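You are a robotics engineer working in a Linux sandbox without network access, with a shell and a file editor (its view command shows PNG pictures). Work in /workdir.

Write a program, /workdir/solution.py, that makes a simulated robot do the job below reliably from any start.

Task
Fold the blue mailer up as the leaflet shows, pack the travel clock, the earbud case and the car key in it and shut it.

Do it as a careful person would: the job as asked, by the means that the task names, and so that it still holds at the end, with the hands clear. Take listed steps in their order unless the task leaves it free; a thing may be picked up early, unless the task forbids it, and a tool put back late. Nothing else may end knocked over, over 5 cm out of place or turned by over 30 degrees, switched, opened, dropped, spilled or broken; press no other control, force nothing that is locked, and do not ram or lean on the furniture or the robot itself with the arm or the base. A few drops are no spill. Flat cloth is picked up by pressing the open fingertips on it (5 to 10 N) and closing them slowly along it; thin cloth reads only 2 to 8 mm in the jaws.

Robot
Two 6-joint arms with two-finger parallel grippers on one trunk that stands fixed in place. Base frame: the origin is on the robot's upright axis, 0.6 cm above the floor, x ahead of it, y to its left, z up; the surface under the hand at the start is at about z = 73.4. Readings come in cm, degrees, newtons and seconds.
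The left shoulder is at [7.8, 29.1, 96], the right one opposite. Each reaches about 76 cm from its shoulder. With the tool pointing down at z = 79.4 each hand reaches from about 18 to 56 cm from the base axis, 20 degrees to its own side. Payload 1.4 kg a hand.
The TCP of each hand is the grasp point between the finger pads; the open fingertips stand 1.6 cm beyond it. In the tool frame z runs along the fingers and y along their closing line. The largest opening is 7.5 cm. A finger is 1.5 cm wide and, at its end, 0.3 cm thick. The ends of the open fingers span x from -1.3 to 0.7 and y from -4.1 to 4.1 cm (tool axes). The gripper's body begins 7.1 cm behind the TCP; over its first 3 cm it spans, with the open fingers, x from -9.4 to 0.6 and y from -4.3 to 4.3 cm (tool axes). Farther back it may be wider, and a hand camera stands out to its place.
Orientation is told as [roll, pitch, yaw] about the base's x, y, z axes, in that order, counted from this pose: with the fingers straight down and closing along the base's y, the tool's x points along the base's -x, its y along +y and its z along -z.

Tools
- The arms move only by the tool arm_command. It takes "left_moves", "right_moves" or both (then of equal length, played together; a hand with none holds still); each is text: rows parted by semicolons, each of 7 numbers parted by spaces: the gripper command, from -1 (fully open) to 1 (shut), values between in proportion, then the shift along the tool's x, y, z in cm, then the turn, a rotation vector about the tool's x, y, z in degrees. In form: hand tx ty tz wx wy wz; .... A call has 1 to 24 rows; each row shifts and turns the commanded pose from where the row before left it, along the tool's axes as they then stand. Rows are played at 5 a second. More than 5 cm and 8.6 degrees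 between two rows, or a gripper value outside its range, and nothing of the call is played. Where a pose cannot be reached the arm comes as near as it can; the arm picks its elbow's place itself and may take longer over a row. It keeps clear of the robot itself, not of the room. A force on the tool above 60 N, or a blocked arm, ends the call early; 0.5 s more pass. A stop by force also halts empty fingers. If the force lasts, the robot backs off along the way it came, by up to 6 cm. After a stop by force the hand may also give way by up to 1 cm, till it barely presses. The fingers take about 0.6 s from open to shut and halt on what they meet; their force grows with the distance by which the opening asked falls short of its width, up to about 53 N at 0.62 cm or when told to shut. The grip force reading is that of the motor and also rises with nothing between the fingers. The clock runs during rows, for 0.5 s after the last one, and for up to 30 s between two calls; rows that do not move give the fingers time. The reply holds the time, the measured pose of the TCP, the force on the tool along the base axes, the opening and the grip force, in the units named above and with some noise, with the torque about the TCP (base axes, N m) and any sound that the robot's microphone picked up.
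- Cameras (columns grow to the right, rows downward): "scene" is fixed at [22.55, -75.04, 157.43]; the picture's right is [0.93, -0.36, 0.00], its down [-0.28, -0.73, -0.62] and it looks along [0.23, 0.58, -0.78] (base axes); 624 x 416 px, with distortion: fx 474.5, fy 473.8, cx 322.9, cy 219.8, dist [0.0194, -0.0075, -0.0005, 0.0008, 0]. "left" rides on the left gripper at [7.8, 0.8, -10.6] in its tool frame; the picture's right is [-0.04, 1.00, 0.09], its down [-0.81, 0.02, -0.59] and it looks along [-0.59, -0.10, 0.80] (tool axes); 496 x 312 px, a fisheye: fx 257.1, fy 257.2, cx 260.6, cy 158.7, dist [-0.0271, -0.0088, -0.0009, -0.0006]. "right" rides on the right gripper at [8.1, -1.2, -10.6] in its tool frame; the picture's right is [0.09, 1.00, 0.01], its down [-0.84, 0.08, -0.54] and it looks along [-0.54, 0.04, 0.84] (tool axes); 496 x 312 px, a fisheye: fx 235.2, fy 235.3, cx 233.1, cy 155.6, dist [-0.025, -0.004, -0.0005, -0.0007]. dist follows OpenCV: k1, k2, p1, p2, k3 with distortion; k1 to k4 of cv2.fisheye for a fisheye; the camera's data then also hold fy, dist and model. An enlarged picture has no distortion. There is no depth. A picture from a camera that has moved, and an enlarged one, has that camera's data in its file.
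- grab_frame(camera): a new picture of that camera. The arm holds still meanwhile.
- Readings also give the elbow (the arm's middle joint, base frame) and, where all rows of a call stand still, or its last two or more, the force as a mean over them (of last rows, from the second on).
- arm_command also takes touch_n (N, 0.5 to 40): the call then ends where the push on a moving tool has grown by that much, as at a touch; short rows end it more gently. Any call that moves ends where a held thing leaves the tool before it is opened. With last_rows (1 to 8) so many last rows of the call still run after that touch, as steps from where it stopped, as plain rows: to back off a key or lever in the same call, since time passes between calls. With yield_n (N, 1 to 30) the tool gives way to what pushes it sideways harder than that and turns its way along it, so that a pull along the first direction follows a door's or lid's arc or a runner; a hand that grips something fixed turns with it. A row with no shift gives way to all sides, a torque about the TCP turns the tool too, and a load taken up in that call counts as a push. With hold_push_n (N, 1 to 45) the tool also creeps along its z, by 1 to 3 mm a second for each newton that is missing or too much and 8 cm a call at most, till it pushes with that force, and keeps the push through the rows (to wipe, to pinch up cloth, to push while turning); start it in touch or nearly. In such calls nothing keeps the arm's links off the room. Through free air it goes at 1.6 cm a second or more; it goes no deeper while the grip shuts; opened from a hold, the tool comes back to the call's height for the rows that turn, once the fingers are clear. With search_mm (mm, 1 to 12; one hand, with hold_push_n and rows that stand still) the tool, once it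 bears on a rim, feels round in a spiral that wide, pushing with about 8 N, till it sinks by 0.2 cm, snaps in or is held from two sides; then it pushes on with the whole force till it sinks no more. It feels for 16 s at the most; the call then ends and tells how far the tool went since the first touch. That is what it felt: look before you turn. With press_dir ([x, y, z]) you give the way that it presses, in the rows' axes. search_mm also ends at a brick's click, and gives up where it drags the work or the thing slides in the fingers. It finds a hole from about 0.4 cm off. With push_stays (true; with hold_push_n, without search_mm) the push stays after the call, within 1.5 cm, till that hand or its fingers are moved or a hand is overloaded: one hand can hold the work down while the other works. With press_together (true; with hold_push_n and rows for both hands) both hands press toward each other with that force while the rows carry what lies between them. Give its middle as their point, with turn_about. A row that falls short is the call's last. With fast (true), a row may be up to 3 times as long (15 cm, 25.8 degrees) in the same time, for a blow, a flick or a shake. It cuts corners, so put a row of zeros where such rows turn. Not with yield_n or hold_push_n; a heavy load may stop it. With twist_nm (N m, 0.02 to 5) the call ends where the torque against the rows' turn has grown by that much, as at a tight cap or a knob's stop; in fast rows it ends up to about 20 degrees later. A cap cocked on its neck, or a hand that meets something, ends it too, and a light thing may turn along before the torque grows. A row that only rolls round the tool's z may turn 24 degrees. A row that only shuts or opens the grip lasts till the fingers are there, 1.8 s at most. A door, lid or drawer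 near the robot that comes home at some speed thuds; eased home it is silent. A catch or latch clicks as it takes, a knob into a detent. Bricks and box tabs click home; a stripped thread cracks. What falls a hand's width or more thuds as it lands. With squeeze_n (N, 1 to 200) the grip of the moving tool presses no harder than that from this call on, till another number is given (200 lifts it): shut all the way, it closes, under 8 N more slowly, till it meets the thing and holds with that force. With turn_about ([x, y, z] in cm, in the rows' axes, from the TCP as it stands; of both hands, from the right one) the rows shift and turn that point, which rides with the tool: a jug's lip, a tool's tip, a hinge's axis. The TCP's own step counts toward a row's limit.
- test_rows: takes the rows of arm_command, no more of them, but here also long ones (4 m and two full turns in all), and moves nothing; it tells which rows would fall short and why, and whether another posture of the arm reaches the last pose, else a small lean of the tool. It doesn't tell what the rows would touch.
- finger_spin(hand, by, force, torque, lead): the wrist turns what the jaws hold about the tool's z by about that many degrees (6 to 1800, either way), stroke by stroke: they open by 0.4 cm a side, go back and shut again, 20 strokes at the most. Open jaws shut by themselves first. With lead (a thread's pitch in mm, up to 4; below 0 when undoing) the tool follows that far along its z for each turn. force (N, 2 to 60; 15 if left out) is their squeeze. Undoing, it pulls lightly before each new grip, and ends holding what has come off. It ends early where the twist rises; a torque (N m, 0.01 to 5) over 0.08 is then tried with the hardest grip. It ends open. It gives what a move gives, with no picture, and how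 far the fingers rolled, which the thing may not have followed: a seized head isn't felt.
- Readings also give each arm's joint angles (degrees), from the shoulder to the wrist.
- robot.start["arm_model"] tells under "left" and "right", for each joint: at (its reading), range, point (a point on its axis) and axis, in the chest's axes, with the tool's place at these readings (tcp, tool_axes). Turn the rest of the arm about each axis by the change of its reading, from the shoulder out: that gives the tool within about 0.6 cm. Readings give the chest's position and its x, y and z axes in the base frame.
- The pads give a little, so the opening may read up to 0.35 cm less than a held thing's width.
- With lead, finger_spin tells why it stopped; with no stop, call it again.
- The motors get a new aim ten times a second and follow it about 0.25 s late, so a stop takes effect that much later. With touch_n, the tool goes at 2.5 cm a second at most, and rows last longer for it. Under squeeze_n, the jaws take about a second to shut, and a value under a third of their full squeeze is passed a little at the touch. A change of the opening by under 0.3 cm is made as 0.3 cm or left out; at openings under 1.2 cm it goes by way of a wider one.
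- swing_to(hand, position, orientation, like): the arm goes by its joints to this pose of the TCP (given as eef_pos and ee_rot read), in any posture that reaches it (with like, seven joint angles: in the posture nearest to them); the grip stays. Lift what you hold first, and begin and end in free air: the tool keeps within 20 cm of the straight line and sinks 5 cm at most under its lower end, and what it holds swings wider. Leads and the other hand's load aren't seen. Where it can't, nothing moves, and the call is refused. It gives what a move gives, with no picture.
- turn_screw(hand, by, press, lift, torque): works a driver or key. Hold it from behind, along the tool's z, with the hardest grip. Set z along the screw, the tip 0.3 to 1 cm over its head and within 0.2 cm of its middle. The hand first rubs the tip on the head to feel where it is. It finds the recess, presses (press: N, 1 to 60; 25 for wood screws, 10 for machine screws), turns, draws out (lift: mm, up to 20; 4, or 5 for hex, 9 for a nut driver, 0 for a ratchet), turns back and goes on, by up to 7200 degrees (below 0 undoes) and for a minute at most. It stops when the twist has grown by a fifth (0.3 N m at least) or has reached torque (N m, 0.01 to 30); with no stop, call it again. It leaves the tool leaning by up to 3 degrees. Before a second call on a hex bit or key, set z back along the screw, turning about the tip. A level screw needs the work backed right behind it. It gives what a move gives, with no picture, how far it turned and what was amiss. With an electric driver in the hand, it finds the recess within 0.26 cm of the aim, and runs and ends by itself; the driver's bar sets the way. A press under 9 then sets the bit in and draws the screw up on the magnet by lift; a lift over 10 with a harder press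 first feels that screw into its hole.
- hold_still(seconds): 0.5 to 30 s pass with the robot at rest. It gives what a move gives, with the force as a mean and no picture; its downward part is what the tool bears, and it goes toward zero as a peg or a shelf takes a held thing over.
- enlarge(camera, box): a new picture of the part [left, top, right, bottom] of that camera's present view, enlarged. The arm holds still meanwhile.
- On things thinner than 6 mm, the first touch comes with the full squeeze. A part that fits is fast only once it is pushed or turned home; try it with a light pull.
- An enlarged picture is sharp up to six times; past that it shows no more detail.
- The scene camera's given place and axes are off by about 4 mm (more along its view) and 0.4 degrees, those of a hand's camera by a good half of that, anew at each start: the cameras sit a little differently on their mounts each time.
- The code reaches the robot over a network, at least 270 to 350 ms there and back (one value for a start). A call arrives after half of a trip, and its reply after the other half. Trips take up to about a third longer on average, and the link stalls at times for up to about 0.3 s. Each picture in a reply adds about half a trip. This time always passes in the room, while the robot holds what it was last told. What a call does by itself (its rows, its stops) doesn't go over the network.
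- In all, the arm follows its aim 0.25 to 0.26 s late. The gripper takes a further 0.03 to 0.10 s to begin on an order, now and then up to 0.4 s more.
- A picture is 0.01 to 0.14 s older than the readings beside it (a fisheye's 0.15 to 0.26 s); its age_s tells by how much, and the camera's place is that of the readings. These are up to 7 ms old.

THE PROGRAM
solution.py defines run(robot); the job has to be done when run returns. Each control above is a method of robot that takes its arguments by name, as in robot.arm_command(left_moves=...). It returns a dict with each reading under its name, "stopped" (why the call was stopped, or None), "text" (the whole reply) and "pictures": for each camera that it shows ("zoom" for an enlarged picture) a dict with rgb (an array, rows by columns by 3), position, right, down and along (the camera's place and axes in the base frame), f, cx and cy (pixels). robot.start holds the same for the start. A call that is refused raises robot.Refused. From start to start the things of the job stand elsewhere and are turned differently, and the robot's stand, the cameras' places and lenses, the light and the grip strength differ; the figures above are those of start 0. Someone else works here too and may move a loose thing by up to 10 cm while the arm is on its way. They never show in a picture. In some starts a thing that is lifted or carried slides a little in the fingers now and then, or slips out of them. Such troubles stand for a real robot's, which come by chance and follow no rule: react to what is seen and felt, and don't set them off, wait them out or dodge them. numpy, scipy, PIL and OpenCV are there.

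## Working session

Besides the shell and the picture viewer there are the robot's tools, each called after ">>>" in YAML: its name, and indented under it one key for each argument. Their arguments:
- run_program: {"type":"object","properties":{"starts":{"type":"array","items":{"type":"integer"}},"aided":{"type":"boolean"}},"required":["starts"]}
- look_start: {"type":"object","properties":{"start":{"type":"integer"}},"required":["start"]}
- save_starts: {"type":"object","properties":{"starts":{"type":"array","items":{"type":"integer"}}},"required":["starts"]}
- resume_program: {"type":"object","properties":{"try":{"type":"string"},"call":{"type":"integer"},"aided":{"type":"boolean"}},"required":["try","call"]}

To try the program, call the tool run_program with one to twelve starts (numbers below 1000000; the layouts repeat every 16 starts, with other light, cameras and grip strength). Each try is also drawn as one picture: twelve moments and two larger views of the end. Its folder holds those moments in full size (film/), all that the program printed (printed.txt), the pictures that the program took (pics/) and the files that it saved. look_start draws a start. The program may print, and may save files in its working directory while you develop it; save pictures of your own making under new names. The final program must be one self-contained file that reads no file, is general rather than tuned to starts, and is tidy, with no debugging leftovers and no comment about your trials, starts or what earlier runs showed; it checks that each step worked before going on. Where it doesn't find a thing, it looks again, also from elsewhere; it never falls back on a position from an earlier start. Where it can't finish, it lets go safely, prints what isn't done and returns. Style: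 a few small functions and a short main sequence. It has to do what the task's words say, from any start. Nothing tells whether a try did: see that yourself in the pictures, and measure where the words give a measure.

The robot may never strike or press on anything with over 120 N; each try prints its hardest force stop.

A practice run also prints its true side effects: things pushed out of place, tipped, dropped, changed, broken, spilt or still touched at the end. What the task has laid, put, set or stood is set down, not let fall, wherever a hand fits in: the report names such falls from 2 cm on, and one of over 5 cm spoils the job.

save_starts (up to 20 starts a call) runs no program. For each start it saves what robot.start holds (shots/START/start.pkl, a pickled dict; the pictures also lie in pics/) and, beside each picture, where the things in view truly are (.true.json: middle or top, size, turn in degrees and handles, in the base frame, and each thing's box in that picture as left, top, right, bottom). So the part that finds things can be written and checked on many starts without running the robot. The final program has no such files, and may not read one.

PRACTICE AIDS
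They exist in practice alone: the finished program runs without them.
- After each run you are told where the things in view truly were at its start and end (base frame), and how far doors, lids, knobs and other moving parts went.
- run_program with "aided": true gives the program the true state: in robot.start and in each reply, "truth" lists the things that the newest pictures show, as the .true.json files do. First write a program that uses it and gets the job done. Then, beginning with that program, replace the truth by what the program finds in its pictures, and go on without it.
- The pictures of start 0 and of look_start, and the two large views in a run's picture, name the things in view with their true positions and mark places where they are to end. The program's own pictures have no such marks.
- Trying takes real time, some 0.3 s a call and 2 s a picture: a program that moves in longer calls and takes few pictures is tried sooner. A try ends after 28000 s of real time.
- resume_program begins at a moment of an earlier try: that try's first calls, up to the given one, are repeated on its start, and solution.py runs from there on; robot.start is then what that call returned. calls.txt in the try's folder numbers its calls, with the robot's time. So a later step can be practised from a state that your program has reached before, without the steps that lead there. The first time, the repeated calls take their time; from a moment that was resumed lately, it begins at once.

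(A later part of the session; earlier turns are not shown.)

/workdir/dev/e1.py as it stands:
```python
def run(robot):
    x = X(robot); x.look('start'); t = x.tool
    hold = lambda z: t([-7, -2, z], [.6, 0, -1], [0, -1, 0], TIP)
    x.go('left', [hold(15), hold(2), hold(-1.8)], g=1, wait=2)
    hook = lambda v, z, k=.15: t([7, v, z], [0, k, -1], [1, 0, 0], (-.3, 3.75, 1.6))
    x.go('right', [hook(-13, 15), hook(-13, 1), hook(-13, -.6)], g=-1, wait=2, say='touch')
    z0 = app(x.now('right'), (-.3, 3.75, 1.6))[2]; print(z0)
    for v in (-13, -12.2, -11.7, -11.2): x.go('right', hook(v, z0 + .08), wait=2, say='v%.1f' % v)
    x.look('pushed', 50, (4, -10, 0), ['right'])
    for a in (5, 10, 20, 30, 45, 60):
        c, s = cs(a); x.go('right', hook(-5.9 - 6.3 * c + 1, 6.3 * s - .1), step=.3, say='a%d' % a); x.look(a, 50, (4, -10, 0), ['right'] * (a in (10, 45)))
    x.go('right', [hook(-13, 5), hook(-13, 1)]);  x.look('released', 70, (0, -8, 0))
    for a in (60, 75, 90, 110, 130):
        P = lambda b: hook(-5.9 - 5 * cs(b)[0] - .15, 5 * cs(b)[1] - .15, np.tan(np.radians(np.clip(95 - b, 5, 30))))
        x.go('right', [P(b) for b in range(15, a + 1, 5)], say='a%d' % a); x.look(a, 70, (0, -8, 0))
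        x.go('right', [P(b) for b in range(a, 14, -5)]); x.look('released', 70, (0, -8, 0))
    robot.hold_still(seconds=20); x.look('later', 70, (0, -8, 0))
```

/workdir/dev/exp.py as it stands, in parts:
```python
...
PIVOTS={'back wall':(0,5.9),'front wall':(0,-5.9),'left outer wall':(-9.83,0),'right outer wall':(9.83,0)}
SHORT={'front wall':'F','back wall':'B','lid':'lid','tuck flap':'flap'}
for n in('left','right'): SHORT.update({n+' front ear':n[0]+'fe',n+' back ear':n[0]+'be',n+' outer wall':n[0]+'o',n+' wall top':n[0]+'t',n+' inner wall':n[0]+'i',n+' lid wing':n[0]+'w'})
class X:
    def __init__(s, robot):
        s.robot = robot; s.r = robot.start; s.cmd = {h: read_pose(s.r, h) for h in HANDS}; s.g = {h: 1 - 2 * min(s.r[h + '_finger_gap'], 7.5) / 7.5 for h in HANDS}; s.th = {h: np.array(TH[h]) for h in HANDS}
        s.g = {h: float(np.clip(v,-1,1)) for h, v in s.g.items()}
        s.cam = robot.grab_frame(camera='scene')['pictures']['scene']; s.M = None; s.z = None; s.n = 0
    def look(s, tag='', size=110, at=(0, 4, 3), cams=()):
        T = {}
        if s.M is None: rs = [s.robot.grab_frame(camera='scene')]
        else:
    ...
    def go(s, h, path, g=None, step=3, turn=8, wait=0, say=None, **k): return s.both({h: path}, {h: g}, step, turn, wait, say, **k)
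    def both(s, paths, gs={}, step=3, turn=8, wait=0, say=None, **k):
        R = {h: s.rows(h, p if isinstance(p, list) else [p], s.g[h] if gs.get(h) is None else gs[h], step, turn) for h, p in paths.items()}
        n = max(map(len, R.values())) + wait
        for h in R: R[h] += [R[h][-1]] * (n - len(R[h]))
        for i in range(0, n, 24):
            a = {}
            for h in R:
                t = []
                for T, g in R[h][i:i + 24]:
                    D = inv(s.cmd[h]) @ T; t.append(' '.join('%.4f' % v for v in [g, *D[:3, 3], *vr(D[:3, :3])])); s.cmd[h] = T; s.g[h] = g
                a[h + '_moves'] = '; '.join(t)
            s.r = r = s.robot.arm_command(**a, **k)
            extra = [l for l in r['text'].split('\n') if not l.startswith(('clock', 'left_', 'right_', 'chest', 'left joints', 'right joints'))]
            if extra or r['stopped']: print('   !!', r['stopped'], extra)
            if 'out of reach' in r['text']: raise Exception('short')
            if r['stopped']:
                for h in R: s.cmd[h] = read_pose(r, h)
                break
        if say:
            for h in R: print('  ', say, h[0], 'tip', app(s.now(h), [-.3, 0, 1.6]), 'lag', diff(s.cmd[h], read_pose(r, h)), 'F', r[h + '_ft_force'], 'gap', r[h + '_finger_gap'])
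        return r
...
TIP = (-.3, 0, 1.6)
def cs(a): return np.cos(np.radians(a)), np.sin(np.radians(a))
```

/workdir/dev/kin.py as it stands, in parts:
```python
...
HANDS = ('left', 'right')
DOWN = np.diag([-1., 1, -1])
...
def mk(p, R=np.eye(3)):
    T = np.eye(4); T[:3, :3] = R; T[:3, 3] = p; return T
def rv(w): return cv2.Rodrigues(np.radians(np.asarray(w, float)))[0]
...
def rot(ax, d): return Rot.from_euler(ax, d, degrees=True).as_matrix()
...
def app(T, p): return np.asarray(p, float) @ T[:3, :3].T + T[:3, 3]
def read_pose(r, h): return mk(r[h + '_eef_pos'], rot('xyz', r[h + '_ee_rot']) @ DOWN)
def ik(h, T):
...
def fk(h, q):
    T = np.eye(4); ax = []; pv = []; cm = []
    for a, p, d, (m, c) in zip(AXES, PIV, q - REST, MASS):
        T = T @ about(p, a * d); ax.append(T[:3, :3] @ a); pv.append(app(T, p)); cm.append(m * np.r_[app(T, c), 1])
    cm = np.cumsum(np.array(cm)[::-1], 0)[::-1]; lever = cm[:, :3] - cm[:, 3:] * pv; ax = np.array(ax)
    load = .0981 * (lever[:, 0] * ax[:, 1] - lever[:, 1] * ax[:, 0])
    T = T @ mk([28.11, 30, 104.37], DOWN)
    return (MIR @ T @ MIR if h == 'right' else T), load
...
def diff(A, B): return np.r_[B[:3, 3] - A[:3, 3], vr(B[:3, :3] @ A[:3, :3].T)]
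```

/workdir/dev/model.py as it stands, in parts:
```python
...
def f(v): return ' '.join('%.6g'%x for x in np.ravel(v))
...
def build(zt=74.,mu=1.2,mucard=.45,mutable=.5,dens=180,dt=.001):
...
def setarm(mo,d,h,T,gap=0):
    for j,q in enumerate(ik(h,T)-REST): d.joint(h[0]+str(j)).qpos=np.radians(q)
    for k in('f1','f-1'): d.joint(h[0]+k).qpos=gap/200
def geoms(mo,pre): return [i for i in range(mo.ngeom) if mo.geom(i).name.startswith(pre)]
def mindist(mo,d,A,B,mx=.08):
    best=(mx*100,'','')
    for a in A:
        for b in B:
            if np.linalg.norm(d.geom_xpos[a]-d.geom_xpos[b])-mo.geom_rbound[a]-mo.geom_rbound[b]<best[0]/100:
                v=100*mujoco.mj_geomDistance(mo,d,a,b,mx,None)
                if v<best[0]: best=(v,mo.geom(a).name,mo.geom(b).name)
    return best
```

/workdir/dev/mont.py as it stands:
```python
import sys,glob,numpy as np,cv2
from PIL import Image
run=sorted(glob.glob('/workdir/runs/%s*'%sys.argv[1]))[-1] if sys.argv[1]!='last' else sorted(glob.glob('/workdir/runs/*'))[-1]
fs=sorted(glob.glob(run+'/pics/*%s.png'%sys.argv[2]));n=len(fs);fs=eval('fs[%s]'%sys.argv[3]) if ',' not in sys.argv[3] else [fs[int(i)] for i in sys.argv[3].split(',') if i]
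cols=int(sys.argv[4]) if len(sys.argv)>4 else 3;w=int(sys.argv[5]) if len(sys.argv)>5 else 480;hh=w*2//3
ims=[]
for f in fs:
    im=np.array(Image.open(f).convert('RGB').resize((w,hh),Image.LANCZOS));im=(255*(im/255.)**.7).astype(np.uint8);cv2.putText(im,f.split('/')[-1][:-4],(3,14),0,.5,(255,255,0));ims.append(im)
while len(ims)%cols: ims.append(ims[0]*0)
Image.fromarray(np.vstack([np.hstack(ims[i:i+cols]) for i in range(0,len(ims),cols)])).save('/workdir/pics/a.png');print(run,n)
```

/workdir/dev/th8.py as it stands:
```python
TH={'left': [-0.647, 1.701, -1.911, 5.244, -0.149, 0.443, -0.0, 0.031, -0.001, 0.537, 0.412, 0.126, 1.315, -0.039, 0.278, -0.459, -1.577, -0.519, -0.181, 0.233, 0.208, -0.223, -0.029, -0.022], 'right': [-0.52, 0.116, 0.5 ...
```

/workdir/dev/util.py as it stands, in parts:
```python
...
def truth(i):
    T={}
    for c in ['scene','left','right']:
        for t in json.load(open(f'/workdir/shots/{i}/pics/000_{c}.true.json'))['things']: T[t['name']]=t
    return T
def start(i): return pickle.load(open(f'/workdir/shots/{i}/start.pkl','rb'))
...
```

>>> run_program:
  starts: [8]
  aided: true

```text
start 8: the program crashed; ended at 9 s after 4 calls; force stops 0; side effects: lp box is still touched; picture: runs/010_start8/film.png
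truly, at the start (base frame, cm): blue mailer middle [40.1, 9.6, 73.5], turned -112.0 degrees; travel clock middle [52.6, 41.3, 74.2], turned -87.0 degrees; blue mailer inside top [40.5, 9.4, 73.7], turned -112.0 degrees; earbud case middle [25.8, 42.6, 74.5], turned -94.0 degrees; car key middle [44.0, -30.2, 74.2], turned -148.0 degrees; blue mailer left front ear middle [36.5, 24.2, 73.5], turned to -0.0 degrees (shut 90.0, open 0.0); blue mailer left wall top middle [46.4, 24.8, 73.5], turned to 0.0 degrees (shut 90.0, open 0.0); blue mailer left inner wall middle [47.7, 28.0, 73.5], turned to 0.0 degrees (shut 90.0, open 0.0); blue mailer left outer wall middle [45.1, 21.6, 73.5], turned to -0.0 degrees (shut 90.0, open 0.0); blue mailer front wall middle [31.8, 13.0, 73.5], turned to 0.0 degrees (shut 90.0, open 0.0); blue mailer left back ear middle [53.0, 17.4, 73.5], turned to 0.0 degrees (shut 90.0, open 0.0); blue mailer right inner wall middle [32.6, -8.9, 73.5], turned to 0.0 degrees (shut 90.0, open 0.0); blue mailer right front ear middle [27.3, 1.7, 73.5], turned to -0.0 degrees (shut 90.0, open 0.0); blue mailer back wall middle [48.5, 6.1, 73.5], turned to -0.0 degrees (shut 90.0, open 0.0); blue mailer right wall top middle [33.9, -5.7, 73.5], turned to 0.0 degrees (shut 90.0, open 0.0); blue mailer right outer wall middle [35.2, -2.5, 73.5], turned to -0.0 degrees (shut 90.0, open 0.0)
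truly, at the end (base frame, cm): blue mailer middle [40.1, 9.6, 73.5], turned -112.0 degrees; travel clock middle [52.6, 41.3, 74.2], turned -87.0 degrees; blue mailer inside top [40.5, 9.4, 73.7], turned -112.0 degrees; earbud case middle [25.8, 42.6, 74.5], turned -94.0 degrees; car key middle [44.0, -30.2, 74.2], turned -148.0 degrees; blue mailer left outer wall middle [45.1, 21.6, 73.5], turned to 0.0 degrees (shut 90.0, open 0.0); blue mailer left front ear middle [36.5, 24.2, 73.5], turned to 0.0 degrees (shut 90.0, open 0.0); blue mailer left wall top middle [46.4, 24.8, 73.5], turned to -0.0 degrees (shut 90.0, open 0.0); blue mailer front wall middle [31.8, 13.0, 73.5], turned to 0.0 degrees (shut 90.0, open 0.0); blue mailer left back ear middle [53.0, 17.4, 73.5], turned to 0.0 degrees (shut 90.0, open 0.0); blue mailer left inner wall middle [47.7, 28.0, 73.5], turned to -0.0 degrees (shut 90.0, open 0.0); blue mailer back wall middle [48.5, 6.1, 73.5], turned to -0.0 degrees (shut 90.0, open 0.0); blue mailer right front ear middle [27.3, 1.7, 73.5], turned to -0.0 degrees (shut 90.0, open 0.0); blue mailer right outer wall middle [35.2, -2.5, 73.5], turned to -0.0 degrees (shut 90.0, open 0.0); blue mailer left lid wing middle [61.0, 12.9, 73.5], turned to 0.0 degrees (shut 90.0, open 0.0); blue mailer right wall top middle [33.9, -5.7, 73.5], turned to -0.0 degrees (shut 90.0, open 0.0)
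truly, parts that move: blue mailer left front ear turns from 90 (shut) to 0 (open) degrees: -0 at the start, -0 to -0 on the way, 0 at the end; blue mailer left wall top turns from 90 (shut) to 0 (open) degrees: 0 at the start, 0 to 0 on the way, -0 at the end; blue mailer left inner wall turns from 90 (shut) to 0 (open) degrees: 0 at the start, 0 to 0 on the way, -0 at the end; blue mailer left outer wall turns from 90 (shut) to 0 (open) degrees: -0 at the start, -0 to -0 on the way, 0 at the end; blue mailer front wall turns from 90 (shut) to 0 (open) degrees: 0 at the start, 0 to 0 on the way, 0 at the end; blue mailer left back ear turns from 90 (shut) to 0 (open) degrees: 0 at the start, 0 to 0 on the way, 0 at the end; blue mailer right inner wall turns from 90 (shut) to 0 (open) degrees: 0 at the start, 0 to 0 on the way, 0 at the end; blue mailer right front ear turns from 90 (shut) to 0 (open) degrees: -0 at the start, -0 to -0 on the way, -0 at the end
LOOK start [40.14  9.58] 73.5 -112.4 tilt 0 
   !! None ['right hand out of reach, approached as far as the arm can: row 15 (row 15: the arm would meet the other arm; short by 0.5 cm and 1.0 degrees)']
Traceback (most recent call last):
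  File "solution.py", line 129, in run
    x.go('right', [hook(-13, 15), hook(-13, 1), hook(-13, -.6)], g=-1, wait=2, say='touch')
    ~~~~^^^^^^^^^^^^^^^^^^^^^^^^^^^^^^^^^^^^^^^^^^^^^^^^^^^^^^^^^^^^^^^^^^^^^^^^^^^^^^^^^^^
  File "solution.py", line 98, in go
    def go(s, h, path, g=None, step=3, turn=8, wait=0, say=None, **k): return s.both({h: path}, {h: g}, step, turn, wait, say, **k)
                                                                              ~~~~~~^^^^^^^^^^^^^^^^^^^^^^^^^^^^^^^^^^^^^^^^^^^^^^^
  File "solution.py", line 113, in both
    if 'out of reach' in r['text']: raise Exception('short')
                                    ^^^^^^^^^^^^^^^^^^^^^^^^
Exception: short
```

```bash
cd /workdir && cat > dev/sim.py <<'E'
"""offline stand-in for the robot, on my own model"""
import sys; sys.path.insert(0,'/workdir/dev')
from model import *
from util import *
from scipy.spatial import ConvexHull
LONG={'F':'front wall','B':'back wall','lid':'lid','flap':'tuck flap'}
for n in('left','right'): LONG.update({n[0]+'fe':n+' front ear',n[0]+'be':n+' back ear',n[0]+'o':n+' outer wall',n[0]+'t':n+' wall top',n[0]+'i':n+' inner wall',n[0]+'w':n+' lid wing'})
def hulls(mo):
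    H={}
    for i in range(mo.ngeom):
        t=mo.geom_type[i];s=mo.geom_size[i]
        if t==7: k=mo.geom_dataid[i];V=mo.mesh_vert[mo.mesh_vertadr[k]:][:mo.mesh_vertnum[k]]
        elif t==6: V=np.array([(a,b,c) for a in(-1,1) for b in(-1,1) for c in(-1,1)])*s
        else: V=np.array([(s[0]*np.cos(a),s[0]*np.sin(a),z*s[1]) for a in np.arange(12)*np.pi/6 for z in(-1,1)])
        h=ConvexHull(V);H[i]=(V,h.simplices,h.equations[:,:3])
    return H
def render(mo,d,H,at,az,el,span,W=420,Hh=320,skip=()):
    a,e=np.radians([az,el]);fw=-np.array([np.cos(a)*np.cos(e),np.sin(a)*np.cos(e),np.sin(e)]);rt=np.array([-np.sin(a),np.cos(a),0]);R=np.array([rt,np.cross(fw,rt),fw])
    im=np.full((Hh,W,3),230.);Z=np.full((Hh,W),1e9);ID=np.full((Hh,W),-1);k=W/span
    for i,(V,S,N) in H.items():
        if mo.geom(i).name[2:] in skip or mo.geom(i).name in skip: continue
        G=d.geom_xmat[i].reshape(3,3);P=((V@G.T+d.geom_xpos[i])*100-at)@R.T*k+[W/2,Hh/2,0];NN=N@G.T@R.T
        for s,n in zip(S,NN):
            if n[2]>-1e-3: continue
            p=P[s];x0,y0=np.maximum(p[:,:2].min(0).astype(int),0);x1,y1=np.minimum(p[:,:2].max(0).astype(int)+2,[W,Hh])
            if x0>=x1 or y0>=y1: continue
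            mk_=np.zeros((y1-y0,x1-x0),np.uint8);cv2.fillConvexPoly(mk_,((p[:,:2]-[x0,y0])*16).astype(np.int32),1,8,4)
            yy,xx=np.mgrid[y0:y1,x0:x1];z=np.clip(p[0,2]-(n[0]*(xx-p[0,0])+n[1]*(yy-p[0,1]))/n[2],p[:,2].min(),p[:,2].max());o=(mk_>0)&(z<Z[y0:y1,x0:x1])
            Z[y0:y1,x0:x1][o]=z[o];ID[y0:y1,x0:x1][o]=i;im[y0:y1,x0:x1][o]=mo.geom_rgba[i,:3]*255*(.75+.5*(n@[-.4,-.6,-.7]))
    im[(ID!=np.roll(ID,1,0))|(ID!=np.roll(ID,1,1))]*=.4
    return np.clip(im,0,255).astype(np.uint8)
class Kin:
    class Refused(Exception): pass
    def __init__(s,i):
        s.start=start(i); s.T={h:read_pose(s.start,h) for h in HANDS}; s.truth=list(truth(i).values()); s.n=0; s.g={h:-1 for h in HANDS}
        s.mo=build(); s.d=mujoco.MjData(s.mo); s.L=geoms(s.mo,'l_'); s.R=geoms(s.mo,'r_'); s.seen=set()
    def rep(s):
        r=dict(s.start); r['truth']=s.truth; s.n+=1
        for h in HANDS: r[h+'_eef_pos']=s.T[h][:3,3]; r[h+'_ee_rot']=Rot.from_matrix(s.T[h][:3,:3]@DOWN).as_euler('xyz',degrees=True)
        return r
    def check(s):
        for h in HANDS: setarm(s.mo,s.d,h,s.T[h],3.75*(1-s.g[h]))
        mujoco.mj_kinematics(s.mo,s.d)
        for v in (mindist(s.mo,s.d,s.L,s.R,.012),mindist(s.mo,s.d,s.L[1:]+s.R[1:],[s.mo.geom('chest').id],.012)):
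            if v[1] and v[1:] not in s.seen: s.seen.add(v[1:]); print('call',s.n,'close %.1f %s %s'%v,file=sys.stderr)
    def arm_command(s,**k):
        R={h:[np.array(r.split(),float) for r in k[h+'_moves'].split(';')] for h in HANDS if h+'_moves' in k}
        for i in range(max(map(len,R.values()))):
            for h in R: v=R[h][i]; s.T[h]=s.T[h]@mk(v[1:4],rv(v[4:])); s.g[h]=v[0]
            s.check()
        return s.rep()
    def swing_to(s,hand,position,orientation,like=None): s.T[hand]=mk(position,rot('xyz',orientation)@DOWN); s.check(); return s.rep()
    def __getattr__(s,n): return lambda **k: s.rep()
E
cat > dev/mock.py <<'E'
import sys,runpy,io,contextlib; sys.path.insert(0,'/workdir/dev')
from sim import *
import os; os.chdir('/tmp')
m=Kin(int(sys.argv[1]))
try:
    with contextlib.redirect_stdout(io.StringIO()): runpy.run_path('/workdir/solution.py')['run'](m)
    print('dry ok',m.n)
except Exception as e:
    import traceback; print([ (f.lineno,f.line[:90]) for f in traceback.extract_tb(e.__traceback__) if 'solution' in f.filename][:3],repr(e).replace('np.float64',''))
E
rm -f col.pkl
python3 - <<'E'
s=open('/workdir/dev/exp.py').read()
s=s.replace("""            extra = [""","""            LOG.append(({k: v for k, v in r.items() if k != 'text'}, dict(s.cmd))); pickle.dump(LOG, open('log.pkl', 'wb'))
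            extra = [""").replace("class X:","LOG = []\nclass X:")
open('/workdir/dev/exp.py','w').write(s)
E
cat dev/kin.py dev/th8.py dev/exp.py dev/e1.py > solution.py; python3 dev/mock.py 8
sed -i 's/t(\[-7, -2, z\], \[.6, 0, -1\]/t([-9, -3, z], [.9, 0, -1]/; s/t(\[7, v, z\], \[0, k, -1\], \[1, 0, 0\]/t([5, v, z], [-.15, k, -1], [1, 0, 0]/; s/np.clip(95 - b, 5, 30)/np.clip(95 - b, 5, 20)/' dev/e1.py
cat dev/kin.py dev/th8.py dev/exp.py dev/e1.py > solution.py; python3 dev/mock.py 8
```

```text
dry ok 48
dry ok 48call 3 close 0.1 l_elbow r_j5
```

```bash
cd /workdir && python3 - <<'E'
s=open('dev/model.py').read()
i=s.index('def mindist')
s=s[:i]+'''from scipy.optimize import nnls
def verts(mo,i):
    t=mo.geom_type[i];s=mo.geom_size[i]
    if t==7: k=mo.geom_dataid[i];return mo.mesh_vert[mo.mesh_vertadr[k]:][:mo.mesh_vertnum[k]]
    if t==6: return np.array([(a,b,c) for a in(-1,1) for b in(-1,1) for c in(-1,1)])*s
    return np.array([(s[0]*np.cos(a),s[0]*np.sin(a),z*s[1]) for a in np.arange(16)*np.pi/8 for z in(-1,1)])
_V={}
def wverts(mo,d,i):
    if i not in _V: _V[i]=verts(mo,i)
    return 100*(_V[i]@d.geom_xmat[i].reshape(3,3).T+d.geom_xpos[i])
def cdist(A,B):
    c=A.mean(0);Mx=np.zeros((5,len(A)+len(B)));Mx[:3,:len(A)]=(A-c).T;Mx[:3,len(A):]=-(B-c).T;Mx[3,:len(A)]=1e3;Mx[4,len(A):]=1e3
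    return nnls(Mx,np.array([0,0,0,1e3,1e3]),maxiter=1000)[1]
def mindist(mo,d,A,B,mx=.08):
    best=(mx*100,'','');A=np.array(A);B=np.array(B)
    D=100*(np.linalg.norm(d.geom_xpos[A][:,None]-d.geom_xpos[B],axis=2)-mo.geom_rbound[A][:,None]-mo.geom_rbound[B])
    for i,j in zip(*np.nonzero(D<best[0])):
        v=cdist(wverts(mo,d,A[i]),wverts(mo,d,B[j]))
        if v<best[0]: best=(v,mo.geom(A[i]).name,mo.geom(B[j]).name)
    return best
'''
open('dev/model.py','w').write(s)
E
python3 dev/mock.py 8; cp solution.py /tmp/keep.py; cp runs/010*/solution.py solution.py;  python3 dev/mock.py 8; cp /tmp/keep.py solution.py
```

```text
dry ok 48
dry ok 48call 3 close 0.2 l_elbow r_j5
```

>>> run_program:
  starts: [8]
  aided: true

```text
start 8: the program ran to its end; ended at 101 s after 48 calls; force stops 0; side effects: lp box is still touched; picture: runs/011_start8/film.png
truly, at the start (base frame, cm): blue mailer middle [40.1, 9.6, 73.5], turned -112.0 degrees; travel clock middle [52.6, 41.3, 74.2], turned -87.0 degrees; blue mailer inside top [40.5, 9.4, 73.7], turned -112.0 degrees; earbud case middle [25.8, 42.6, 74.5], turned -94.0 degrees; car key middle [44.0, -30.2, 74.2], turned -148.0 degrees; blue mailer left front ear middle [36.5, 24.2, 73.5], turned to -0.0 degrees (shut 90.0, open 0.0); blue mailer left wall top middle [46.4, 24.8, 73.5], turned to 0.0 degrees (shut 90.0, open 0.0); blue mailer left inner wall middle [47.7, 28.0, 73.5], turned to 0.0 degrees (shut 90.0, open 0.0); blue mailer left outer wall middle [45.1, 21.6, 73.5], turned to -0.0 degrees (shut 90.0, open 0.0); blue mailer front wall middle [31.8, 13.0, 73.5], turned to 0.0 degrees (shut 90.0, open 0.0); blue mailer left back ear middle [53.0, 17.4, 73.5], turned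 to 0.0 degrees (shut 90.0, open 0.0); blue mailer right inner wall middle [32.6, -8.9, 73.5], turned to 0.0 degrees (shut 90.0, open 0.0); blue mailer right front ear middle [27.3, 1.7, 73.5], turned to -0.0 degrees (shut 90.0, open 0.0); blue mailer back wall middle [48.5, 6.1, 73.5], turned to -0.0 degrees (shut 90.0, open 0.0); blue mailer right wall top middle [33.9, -5.7, 73.5], turned to 0.0 degrees (shut 90.0, open 0.0); blue mailer right outer wall middle [35.2, -2.5, 73.5], turned to -0.0 degrees (shut 90.0, open 0.0)
truly, at the end (base frame, cm): blue mailer middle [40.4, 9.0, 73.5], turned -109.0 degrees; travel clock middle [52.6, 41.3, 74.2], turned -87.0 degrees; blue mailer inside top [40.8, 8.8, 73.7], turned -109.0 degrees; earbud case middle [25.8, 42.6, 74.5], turned -94.0 degrees; car key middle [44.0, -30.2, 74.2], turned -148.0 degrees; blue mailer left outer wall middle [44.7, 21.3, 73.5], turned to 0.6 degrees (shut 90.0, open 0.0); blue mailer left front ear middle [35.9, 23.3, 73.6], turned to 1.3 degrees (shut 90.0, open 0.0); blue mailer front wall middle [31.9, 11.9, 73.6], turned to 0.9 degrees (shut 90.0, open 0.0); blue mailer left wall top middle [45.8, 24.6, 73.6], turned to 0.0 degrees (shut 90.0, open 0.0); blue mailer right front ear middle [28.1, 0.4, 73.6], turned to -0.0 degrees (shut 90.0, open 0.0); blue mailer left inner wall middle [46.9, 27.8, 73.6], turned to 0.0 degrees (shut 90.0, open 0.0); blue mailer right outer wall middle [36.2, -3.3, 73.5], turned to 0.1 degrees (shut 90.0, open 0.0); blue mailer left back ear middle [52.8, 17.5, 73.6], turned to 1.3 degrees (shut 90.0, open 0.0); blue mailer right wall top middle [35.1, -6.6, 73.5], turned to -0.1 degrees (shut 90.0, open 0.0); blue mailer back wall middle [49.0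, 6.0, 73.5], turned to -0.0 degrees (shut 90.0, open 0.0); blue mailer right inner wall middle [34.0, -9.9, 73.5], turned to -0.1 degrees (shut 90.0, open 0.0)
truly, parts that move: blue mailer left front ear turns from 90 (shut) to 0 (open) degrees: -0 at the start, -0 to 1.3 on the way, 1.3 at the end; blue mailer left wall top turns from 90 (shut) to 0 (open) degrees: 0 at the start, 0 to 0 on the way, 0 at the end; blue mailer left inner wall turns from 90 (shut) to 0 (open) degrees: 0 at the start, 0 to 0 on the way, 0 at the end; blue mailer left outer wall turns from 90 (shut) to 0 (open) degrees: -0 at the start, -0 to 0.9 on the way, 0.6 at the end; blue mailer front wall turns from 90 (shut) to 0 (open) degrees: 0 at the start, 0 to 2.8 on the way, 0.9 at the end; blue mailer left back ear turns from 90 (shut) to 0 (open) degrees: 0 at the start, 0 to 1.4 on the way, 1.3 at the end; blue mailer right inner wall turns from 90 (shut) to 0 (open) degrees: 0 at the start, -0.1 to 0 on the way, -0.1 at the end; blue mailer right front ear turns from 90 (shut) to 0 (open) degrees: -0 at the start, -0 to -0 on the way, -0 at the end
  0.8   1.09 -0.34] F [-1.3, 2.9, 4.8] gap 7.49
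   v-11.7 r tip [ 5.08 -8.88  0.43] lag [-0.81  0.23 -0.09  0.87  1.47 -0.19] F [-1.3, 0.1, 2.0] gap 7.49
   v-11.2 r tip [ 5.11 -8.25  0.45] lag [-0.71  0.16 -0.07  0.75  1.39 -0.1 ] F [-3.0, -1.3, 1.3] gap 7.49
LOOK pushed [40.18  9.34] 73.5 -111.2 tilt 0 
   a5 r tip [ 5.06 -7.95  0.72] lag [-0.44  0.11 -0.28  0.33  1.05 -0.28] F [0.5, 1.7, -0.9] gap 7.49
LOOK 5 [40.3   9.22] 73.5 -110.3 tilt 0 F=1
   a10 r tip [ 5.05 -7.92  1.19] lag [-0.49  0.14 -0.34  0.01  0.99 -0.21] F [-0.7, 0.5, -1.6] gap 7.49
LOOK 10 [40.4   9.06] 73.7 -109.4 tilt 1 F=3 lbe=1 lo=1
   a20 r tip [ 5.   -7.31  2.47] lag [-0.18  0.06 -0.14  0.22  0.22 -0.09] F [1.2, 1.7, -0.8] gap 7.49
LOOK 20 [40.44  9.  ] 73.5 -109.1 tilt 0 F=1 lbe=1 lfe=1
   a30 r tip [ 4.95 -6.89  3.3 ] lag [-0.21  0.12 -0.3   0.15  0.21 -0.39] F [-0.1, -0.1, -0.6] gap 7.49
LOOK 30 [40.44  9.  ] 73.5 -109.1 tilt 0 F=1 lbe=1 lfe=1
   a45 r tip [ 5.04 -5.75  4.66] lag [-0.11  0.   -0.25 -0.04  0.11 -0.09] F [0.1, 0.6, -0.8] gap 7.49
LOOK 45 [40.44  9.  ] 73.5 -109.1 tilt 0 F=1 lbe=1 lfe=1
   a60 r tip [ 4.91 -4.38  5.83] lag [-0.01  0.1  -0.08  0.13 -0.21 -0.11] F [0.5, -1.2, -0.5] gap 7.49
LOOK 60 [40.44  9.  ] 73.5 -109.1 tilt 0 F=1 lbe=1 lfe=1
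LOOK released [40.44  9.  ] 73.5 -109.1 tilt 0 F=1 lbe=1 lfe=1
   a60 r tip [ 4.85 -5.25  5.53] lag [-0.16  0.2   0.06  0.28 -0.11 -0.01] F [-1.3, -2.2, 1.3] gap 7.49
LOOK 60 [40.44  9.  ] 73.5 -109.1 tilt 0 F=1 lbe=1 lfe=1
LOOK released [40.44  9.  ] 73.5 -109.1 tilt 0 F=1 lbe=1 lfe=1
   a75 r tip [ 5.07 -3.98  5.94] lag [-0.18 -0.   -0.01 -0.12 -0.26 -0.1 ] F [-0.1, 0.6, 0.3] gap 7.49
LOOK 75 [40.44  9.  ] 73.5 -109.1 tilt 0 F=1 lbe=1 lfe=1
LOOK released [40.42  9.  ] 73.5 -109.0 tilt 0 F=1 lbe=1 lfe=1
   a90 r tip [ 5.01 -2.42  5.32] lag [-0.11  0.02  0.14  0.18 -0.32 -0.31] F [-1.3, -1.7, -0.4] gap 7.49
LOOK 90 [40.42  9.  ] 73.5 -109.0 tilt 0 F=1 lbe=1 lfe=1
LOOK released [40.42  9.  ] 73.5 -109.0 tilt 0 F=1 lbe=1 lfe=1
   a110 r tip [ 4.9  -0.63  4.99] lag [ 0.    0.1   0.1   0.34 -0.34 -0.19] F [-2.4, -1.8, 1.4] gap 7.49
LOOK 110 [40.42  9.  ] 73.5 -109.0 tilt 0 F=1 lbe=1 lfe=1
LOOK released [40.42  9.  ] 73.5 -109.0 tilt 0 F=1 lbe=1 lfe=1
   a130 r tip [5.11 0.85 4.11] lag [-0.08 -0.09  0.1  -0.06 -0.06 -0.27] F [-1.5, -0.5, 1.2] gap 7.49
LOOK 130 [40.42  9.  ] 73.5 -109.0 tilt 0 F=1 lbe=1 lfe=1
LOOK released [40.42  9.  ] 73.5 -109.0 tilt 0 F=1 lbe=1 lfe=1
LOOK later [40.42  8.98] 73.5 -109.1 tilt 0 F=1 lbe=1 lfe=1
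```

```bash
cd /workdir && head -6 runs/011*/printed.txt; python3 dev/mont.py last '' 4:10 3 480
cat > /tmp/t.py <<'E'
import sys; sys.path.insert(0,'dev')
from kin import *
np.set_printoptions(suppress=True,linewidth=200,precision=2)
L=pickle.load(open('runs/011_start8/log.pkl','rb'))
def jac(h,q): return np.array([diff(fk(h,q)[0],fk(h,q+e*.01)[0])*np.r_[[.01]*3,[np.pi/180]*3]/np.radians(.01) for e in np.eye(6)]).T
for i,h in [(0,'left'),(5,'left'),(8,'left')]+[(i,'right') for i in range(1,8)]:
    r,c=L[i];q=ik(h,read_pose(r,h));print(h[0],'dq',q-ik(h,c[h]),'tau',jac(h,q).T@np.r_[r[h+'_ft_force'],r[h+'_torque']],r.get(h+'_mean force'))
E
python3 /tmp/t.py
```

```text
LOOK start [40.14  9.58] 73.5 -112.4 tilt 0 
   touch r tip [ 5.09 -9.46  0.41] lag [-0.17 -0.04  0.45  0.17  0.4  -0.24] F [-1.4, -1.8, 12.7] gap 7.49
-0.1214535248870452
   v-13.0 r tip [ 5.04 -9.41  0.54] lag [-0.12  0.    0.02  0.27  0.37 -0.34] F [0.2, 0.4, 6.8] gap 7.49
   v-12.2 r tip [ 5.04 -9.26  0.5 ] lag [-0.7   0.22 -0.03  0.8   1.09 -0.34] F [-1.3, 2.9, 4.8] gap 7.49
   v-11.7 r tip [ 5.08 -8.88  0.43] lag [-0.81  0.23 -0.09  0.87  1.47 -0.19] F [-1.3, 0.1, 2.0] gap 7.49
/workdir/runs/011_start8 27
l dq [-0.5  -0.89 -0.79  3.17 -1.82  0.38] tau [-2.43 -5.01 -2.67  0.43 -0.46  0.12] [3.15, 5.99, 13.67]
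l dq [-0.48 -0.83 -0.76  3.18 -2.    0.32] tau [-1.49 -4.04 -1.75  0.71 -0.55  0.19] [2.15, 4.51, 11.81]
l dq [-0.35 -0.68 -0.72  3.16 -2.59  0.52] tau [-0.91 -3.14 -1.29  0.59 -0.55  0.16] None
r dq [-0.01 -0.69  0.15  0.62 -0.41  0.29] tau [ 0.12 -4.86 -1.81  0.77 -0.13 -0.03] [-1.02, -1.81, 11.62]
r dq [-0.05 -0.17  0.21 -0.06 -0.41  0.35] tau [ 0.01 -2.92 -1.54  0.03 -0.08 -0.01] [0.08, 0.41, 6.94]
r dq [ 0.38 -0.45  0.75 -0.35 -1.24  0.89] tau [ 1.13 -2.4  -1.68 -0.38 -0.48  0.14] [-0.64, 2.44, 4.44]
r dq [ 0.38 -0.41  0.8  -0.3  -1.62  0.79] tau [ 0.49 -0.73 -0.22  0.16 -0.2   0.07] [-2.14, -0.2, 1.39]
r dq [ 0.27 -0.42  0.78 -0.23 -1.52  0.58] tau [ 0.78  0.02  0.71  0.7  -0.35  0.11] [-2.34, -1.52, 1.34]
r dq [ 0.14  0.25  0.1  -0.02 -1.01  0.55] tau [ 0.22  0.02 -0.44 -0.45 -0.15  0.04] None
r dq [ 0.28  0.55 -0.28  0.32 -0.79  0.61] tau [ 0.36  0.65  0.3  -0.05 -0.17  0.07] None
```

View /workdir/pics/a.png

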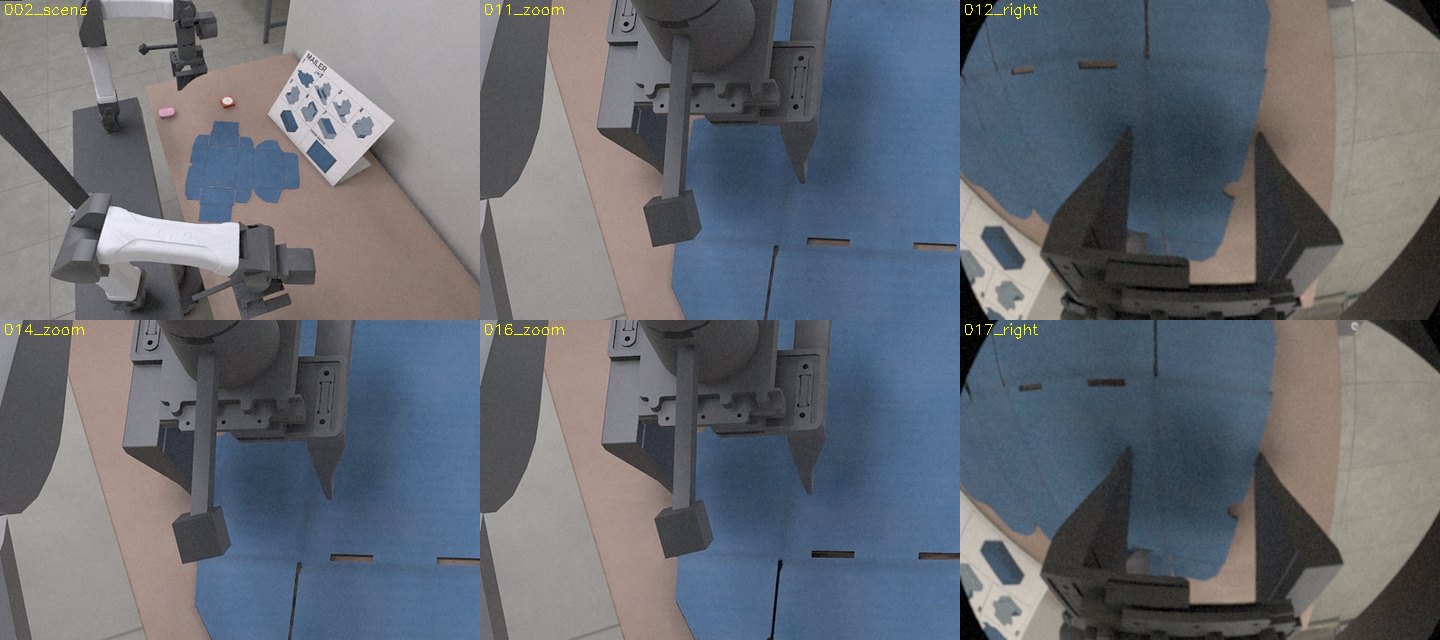

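```bash
cd /workdir && cat > dev/e1.py <<'E'
def run(robot):
    x = X(robot); x.look('start'); t = x.tool
    hold = lambda z: t([2, -1.2, z], [.9, 0, -1], [-1, 0, 0], (.35, 0, 1.6))
    x.go('left', [hold(15), hold(2)], g=-1, wait=2)
    x.go('left', [hold(0), mk([1, 0, 0]) @ hold(-1.5)], wait=2)
    hook = lambda v, z, k=.1: t([4, v, z], [-.6, k, -1], [1, 0, 0], (.35, 1.5, 1.6))
    x.go('right', [mk([10, 0, 0]) @ hook(-13, 15), mk([10, 0, 0]) @ hook(-13, 1), hook(-12.8, 1), hook(-12.8, -.3)], g=.2, wait=2)
    x.go('right', [hook(-12.2, 0), hook(-10.8, 0)], wait=2, say='in')
    for a in (5, 10, 20, 30, 45):
        c, s = cs(a); x.go('right', hook(-5.9 - 6.3 * c + 1.5, 6.3 * s), step=.3, say='a%d' % a); x.look(a, 50, (4, -10, 0), ['right'] * (a in (10, 45)))
    x.go('right', [hook(-13, 5), mk([10, 0, 0]) @ hook(-13, 10)]);  x.look('released', 70, (0, -8, 0))
    hook = lambda u, z, k=.1: t([u, 0, z], [-k, 0, -1], [0, -1, 0], (-.3, -1.5, 1.6))
    x.go('right', [hook(23.6, 10), hook(23.6, 1), hook(23.6, -.3)], wait=2)
    x.go('right', [hook(23, 0), hook(21.6, 0)], wait=2, say='in')
    for a in (5, 10, 20, 30, 45):
        c, s = cs(a); x.go('right', hook(9.8 + 13.1 * c - 1.5, 13.1 * s, .1 + a / 100), step=.3, say='a%d' % a); x.look(a, 70, (15, 0, 3), ['right'] * (a in (10, 45)))
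    x.go('right', [hook(26, 10)]); x.look('released', 70, (15, 0, 3), ['right'])
E
cat dev/kin.py dev/th8.py dev/exp.py dev/e1.py > solution.py; python3 dev/mock.py 8
```

```text
dry ok 38call 4 close 1.0 l_fing-2 r_fing-2
call 4 close 0.0 l_fing-2 r_fing-1
call 4 close 0.0 l_fing-2 r_plate
call 4 close 0.0 l_fing-1 r_fing-2
call 6 close 0.0 l_fing-1 r_fing-1
call 6 close 0.0 l_plate r_plate
call 14 close 0.0 l_plate r_fing-0
call 19 close 0.0 l_plate r_fing-1
call 19 close 0.1 l_fing-2 r_fing-0
```

```bash
cd /workdir && cat > dev/e1.py <<'E'
def run(robot):
    x = X(robot); x.look('start'); t = x.tool
    x.go('left', t([-25, 0, 20], [0, 0, -1], [0, -1, 0]))
    lev = lambda z, a, gap=7.5: (t([3, -5.3, z], [0, -cs(a)[1], -cs(a)[0]], [1, 0, 0], (-.3, -gap / 2, 1.6)), 1 - gap / 3.75)
    x.go('right', [lev(12, -2.3), lev(1, -2.3)], wait=2)
    x.go('right', [lev(-.6, -2.3)], wait=2, say='down'); x.look('down', 50, (4, -10, 0), ['right'])
    x.go('right', [lev(-.6, -2.3, 7), lev(-.6, -2.3, 6.5)], wait=4, say='close'); x.look('close', 50, (4, -10, 0), ['right'])
    for a in (5, 12, 20, 28):
        x.go('right', [lev(-.8, a, 6.5)], turn=2, say='a%d' % a); x.look(a, 50, (4, -10, 0), ['right'])
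    x.go('right', [lev(-.8, 28), lev(1, 28), lev(6, 10)]); x.look('rel', 50, (4, -10, 0), ['right'])
    hook = lambda u, z, k=.1: t([u, 0, z], [-k, 0, -1], [0, -1, 0], (-.3, -1.5, 1.6))
    x.go('right', [hook(23.6, 10), hook(23.6, 1), hook(23.6, -.3)], g=.2, wait=2)
    hold = lambda z: t([7, 0, z], [.9, 0, -1], [0, -1, 0], TIP)
    x.go('left', [hold(15), hold(2)], g=1, wait=2)
    x.go('left', [hold(0), mk([1, 0, 0]) @ hold(-1.5)], wait=2)
    x.go('right', [hook(23, 0), hook(21.6, 0)], wait=2, say='in')
    for a in (5, 10, 20, 30, 45):
        c, s = cs(a); x.go('right', hook(9.8 + 13.1 * c - 1.5, 13.1 * s, .1 + a / 100), step=.3, say='a%d' % a); x.look(a, 70, (15, 0, 3), ['right'] * (a in (10, 45)))
    x.go('right', [hook(26, 10)]); x.look('released', 70, (15, 0, 3), ['right'])
E
cat dev/kin.py dev/th8.py dev/exp.py dev/e1.py > solution.py; python3 dev/mock.py 8
```

```text
[(130, "x.go('right', [lev(12, -2.3), lev(1, -2.3)], wait=2)"), (99, 'def go(s, h, path, g=None, step=3, turn=8, wait=0, say=None, **k): return s.both({h: path}'), (101, 'R = {h: s.rows(h, p if isinstance(p, list) else [p], s.g[h] if gs.get(h) is None else gs[h')] Exception('unreachable right ((-10.394563205198905), [(60.0), (74.0), (12.0), (97.0), (94.0), (-9.0)])')
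```

```bash
cd /workdir && python3 - <<'E'
s=open('dev/e1.py').read()
a=s.index("    x.go('left', t([-25");b=s.index("    hook =")
m=s[a:b].split('\n',1)[1].replace("'right'","'left'").replace("t([3, -5.3, z]","t([-3, -5.3, z]").replace("[1, 0, 0], (-.3, -gap / 2","[-1, 0, 0], (-.3, gap / 2").replace("(4, -10, 0)","(-3, -9, 0)")
s=s[:a]+m+"    x.go('left', t([-20, 0, 12], [0, 0, -1], [0, -1, 0]))\n"+s[b:]
open('dev/e1.py','w').write(s)
E
cat dev/kin.py dev/th8.py dev/exp.py dev/e1.py > solution.py; python3 dev/mock.py 8
```

```text
dry ok 44
```

>>> run_program:
  starts: [8]
  aided: true

```text
start 8: the program ran to its end; ended at 56 s after 44 calls; force stops 0; side effects: lp box is still touched; picture: runs/012_start8/film.png
truly, at the start (base frame, cm): blue mailer middle [40.1, 9.6, 73.5], turned -112.0 degrees; travel clock middle [52.6, 41.3, 74.2], turned -87.0 degrees; blue mailer inside top [40.5, 9.4, 73.7], turned -112.0 degrees; earbud case middle [25.8, 42.6, 74.5], turned -94.0 degrees; car key middle [44.0, -30.2, 74.2], turned -148.0 degrees; blue mailer left front ear middle [36.5, 24.2, 73.5], turned to -0.0 degrees (shut 90.0, open 0.0); blue mailer left wall top middle [46.4, 24.8, 73.5], turned to 0.0 degrees (shut 90.0, open 0.0); blue mailer left inner wall middle [47.7, 28.0, 73.5], turned to 0.0 degrees (shut 90.0, open 0.0); blue mailer left outer wall middle [45.1, 21.6, 73.5], turned to -0.0 degrees (shut 90.0, open 0.0); blue mailer front wall middle [31.8, 13.0, 73.5], turned to 0.0 degrees (shut 90.0, open 0.0); blue mailer left back ear middle [53.0, 17.4, 73.5], turned to 0.0 degrees (shut 90.0, open 0.0); blue mailer right inner wall middle [32.6, -8.9, 73.5], turned to 0.0 degrees (shut 90.0, open 0.0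); blue mailer right front ear middle [27.3, 1.7, 73.5], turned to -0.0 degrees (shut 90.0, open 0.0); blue mailer back wall middle [48.5, 6.1, 73.5], turned to -0.0 degrees (shut 90.0, open 0.0); blue mailer right wall top middle [33.9, -5.7, 73.5], turned to 0.0 degrees (shut 90.0, open 0.0); blue mailer right outer wall middle [35.2, -2.5, 73.5], turned to -0.0 degrees (shut 90.0, open 0.0)
truly, at the end (base frame, cm): blue mailer middle [39.2, 8.5, 73.5], turned -111.0 degrees; travel clock middle [52.6, 41.3, 74.2], turned -87.0 degrees; blue mailer inside top [39.6, 8.4, 73.7], turned -111.0 degrees; earbud case middle [25.8, 42.6, 74.5], turned -94.0 degrees; car key middle [44.0, -30.2, 74.2], turned -148.0 degrees; blue mailer right outer wall middle [34.5, -3.6, 73.5], turned to 0.3 degrees (shut 90.0, open 0.0); blue mailer front wall middle [30.8, 11.7, 74.1], turned to 11.8 degrees (shut 90.0, open 0.0); blue mailer right front ear middle [26.6, 0.4, 74.1], turned to 0.0 degrees (shut 90.0, open 0.0); blue mailer right wall top middle [33.3, -6.9, 73.6], turned to 1.0 degrees (shut 90.0, open 0.0); blue mailer back wall middle [47.6, 5.3, 73.5], turned to -0.0 degrees (shut 90.0, open 0.0); blue mailer right back ear middle [43.1, -6.0, 73.5], turned to 0.0 degrees (shut 90.0, open 0.0); blue mailer right inner wall middle [32.0, -10.1, 73.7], turned to 0.9 degrees (shut 90.0, open 0.0); blue mailer left outer wall middle [43.9, 20.6, 73.5], turned to 0.0 degrees (shut 90.0, open 0.0); blue mailer right lid wing middle [52.0, -8.3, 73.5], turned to 0.0 degrees (shut 90.0, open 0.0); blue mailer lid middle [55.9, 2.1, 73.5], turned to 0.0 degrees (shut 90.0, open 0.0); blue mailer left front ear middle [35.3, 23.0, 74.1], turned to 0.0 degrees (shut 90.0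, open 0.0)
truly, parts that move: blue mailer left front ear turns from 90 (shut) to 0 (open) degrees: -0 at the start, -0 to -0 on the way, 0 at the end; blue mailer left wall top turns from 90 (shut) to 0 (open) degrees: 0 at the start, 0 to 0 on the way, -0 at the end; blue mailer left inner wall turns from 90 (shut) to 0 (open) degrees: 0 at the start, 0 to 0 on the way, -0 at the end; blue mailer left outer wall turns from 90 (shut) to 0 (open) degrees: -0 at the start, -0 to -0 on the way, 0 at the end; blue mailer front wall turns from 90 (shut) to 0 (open) degrees: 0 at the start, 0 to 32.8 on the way, 11.8 at the end; blue mailer left back ear turns from 90 (shut) to 0 (open) degrees: 0 at the start, 0 to 0 on the way, 0 at the end; blue mailer right inner wall turns from 90 (shut) to 0 (open) degrees: 0 at the start, 0 to 0.9 on the way, 0.9 at the end; blue mailer right front ear turns from 90 (shut) to 0 (open) degrees: -0 at the start, -0 to -0 on the way, 0 at the end
LOOK start [40.14  9.58] 73.5 -112.4 tilt 0 
   down l tip [-3.24 -8.97 -0.25] lag [ 0.15  0.16  0.47  0.99 -0.17  0.68] F [-0.8, -2.4, 25.5] gap 7.49
LOOK down [40.14  9.58] 73.5 -112.4 tilt 0 
   close l tip [-3.28 -8.78 -0.23] lag [-0.12  0.31  0.47  1.23 -0.05  0.68] F [-7.5, -0.8, 23.2] gap 6.69
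LOOK close [39.92  9.68] 73.5 -112.2 tilt 0 
   a5 l tip [-3.31 -8.53  0.19] lag [ 0.1   0.25  0.69  1.35 -0.72  0.33] F [-4.9, -2.7, 20.9] gap 6.66
LOOK 5 [39.92  9.68] 73.5 -112.2 tilt 0 F=8
   a12 l tip [-3.31 -8.53  0.66] lag [ 0.06  0.28  0.76  1.38 -0.26  0.23] F [-2.5, -1.4, 17.6] gap 6.62
LOOK 12 [39.92  9.68] 73.5 -112.2 tilt 0 F=16
   a20 l tip [-3.34 -8.49  1.17] lag [-0.    0.34  0.83  1.32 -0.33  0.03] F [-1.4, -1.4, 12.6] gap 6.59
LOOK 20 [39.92  9.68] 73.5 -112.2 tilt 0 F=24
   a28 l tip [-3.31 -8.3   1.61] lag [-0.01  0.32  0.87  1.18 -0.36 -0.08] F [2.8, -3.8, 13.7] gap 6.53
LOOK 28 [39.92  9.68] 73.5 -112.2 tilt 0 F=33
LOOK rel [39.88  9.7 ] 73.5 -112.1 tilt 0 F=12
   in r tip [22.02 -0.12  0.06] lag [-0.78 -1.66  0.02 -3.88  1.94  0.82] F [-0.9, -6.0, 3.7] gap 3.04
   a5 r tip [20.11  0.07  1.2 ] lag [-0.02 -0.24 -0.14 -0.79  0.26  0.09] F [0.7, 0.1, -1.3] gap 3.01
LOOK 5 [39.28  8.64] 73.5 -111.2 tilt 0 F=12 ri=1 rt=1
   a10 r tip [19.6   0.06  2.5 ] lag [ 0.11  0.11 -0.06 -0.54  0.15 -0.28] F [0.2, 0.5, -0.4] gap 3.01
LOOK 10 [39.22  8.6 ] 73.5 -111.0 tilt 0 F=12 ri=1 rt=1
   a20 r tip [19.22 -0.04  4.71] lag [-0.05 -0.02 -0.19 -0.67  0.04 -0.18] F [-0.1, 0.5, -0.5] gap 3.01
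LOOK 20 [39.22  8.56] 73.5 -111.2 tilt 0 F=12 ri=1 rt=1
   a30 r tip [18.34  0.01  6.96] lag [-0.02 -0.08 -0.13 -0.46  0.09  0.05] F [0.3, -0.5, -0.6] gap 3.01
LOOK 30 [39.2   8.54] 73.5 -111.0 tilt 0 F=12 ri=1 rt=1
   a45 r tip [16.31 -0.03  9.83] lag [-0.05 -0.04 -0.14 -0.62  0.15  0.01] F [1.6, -0.3, -0.4] gap 3.01
LOOK 45 [39.2   8.52] 73.5 -110.9 tilt 0 F=12 ri=1 rt=1
LOOK released [39.2  8.5] 73.5 -110.9 tilt 0 F=12 ri=1 rt=1
```

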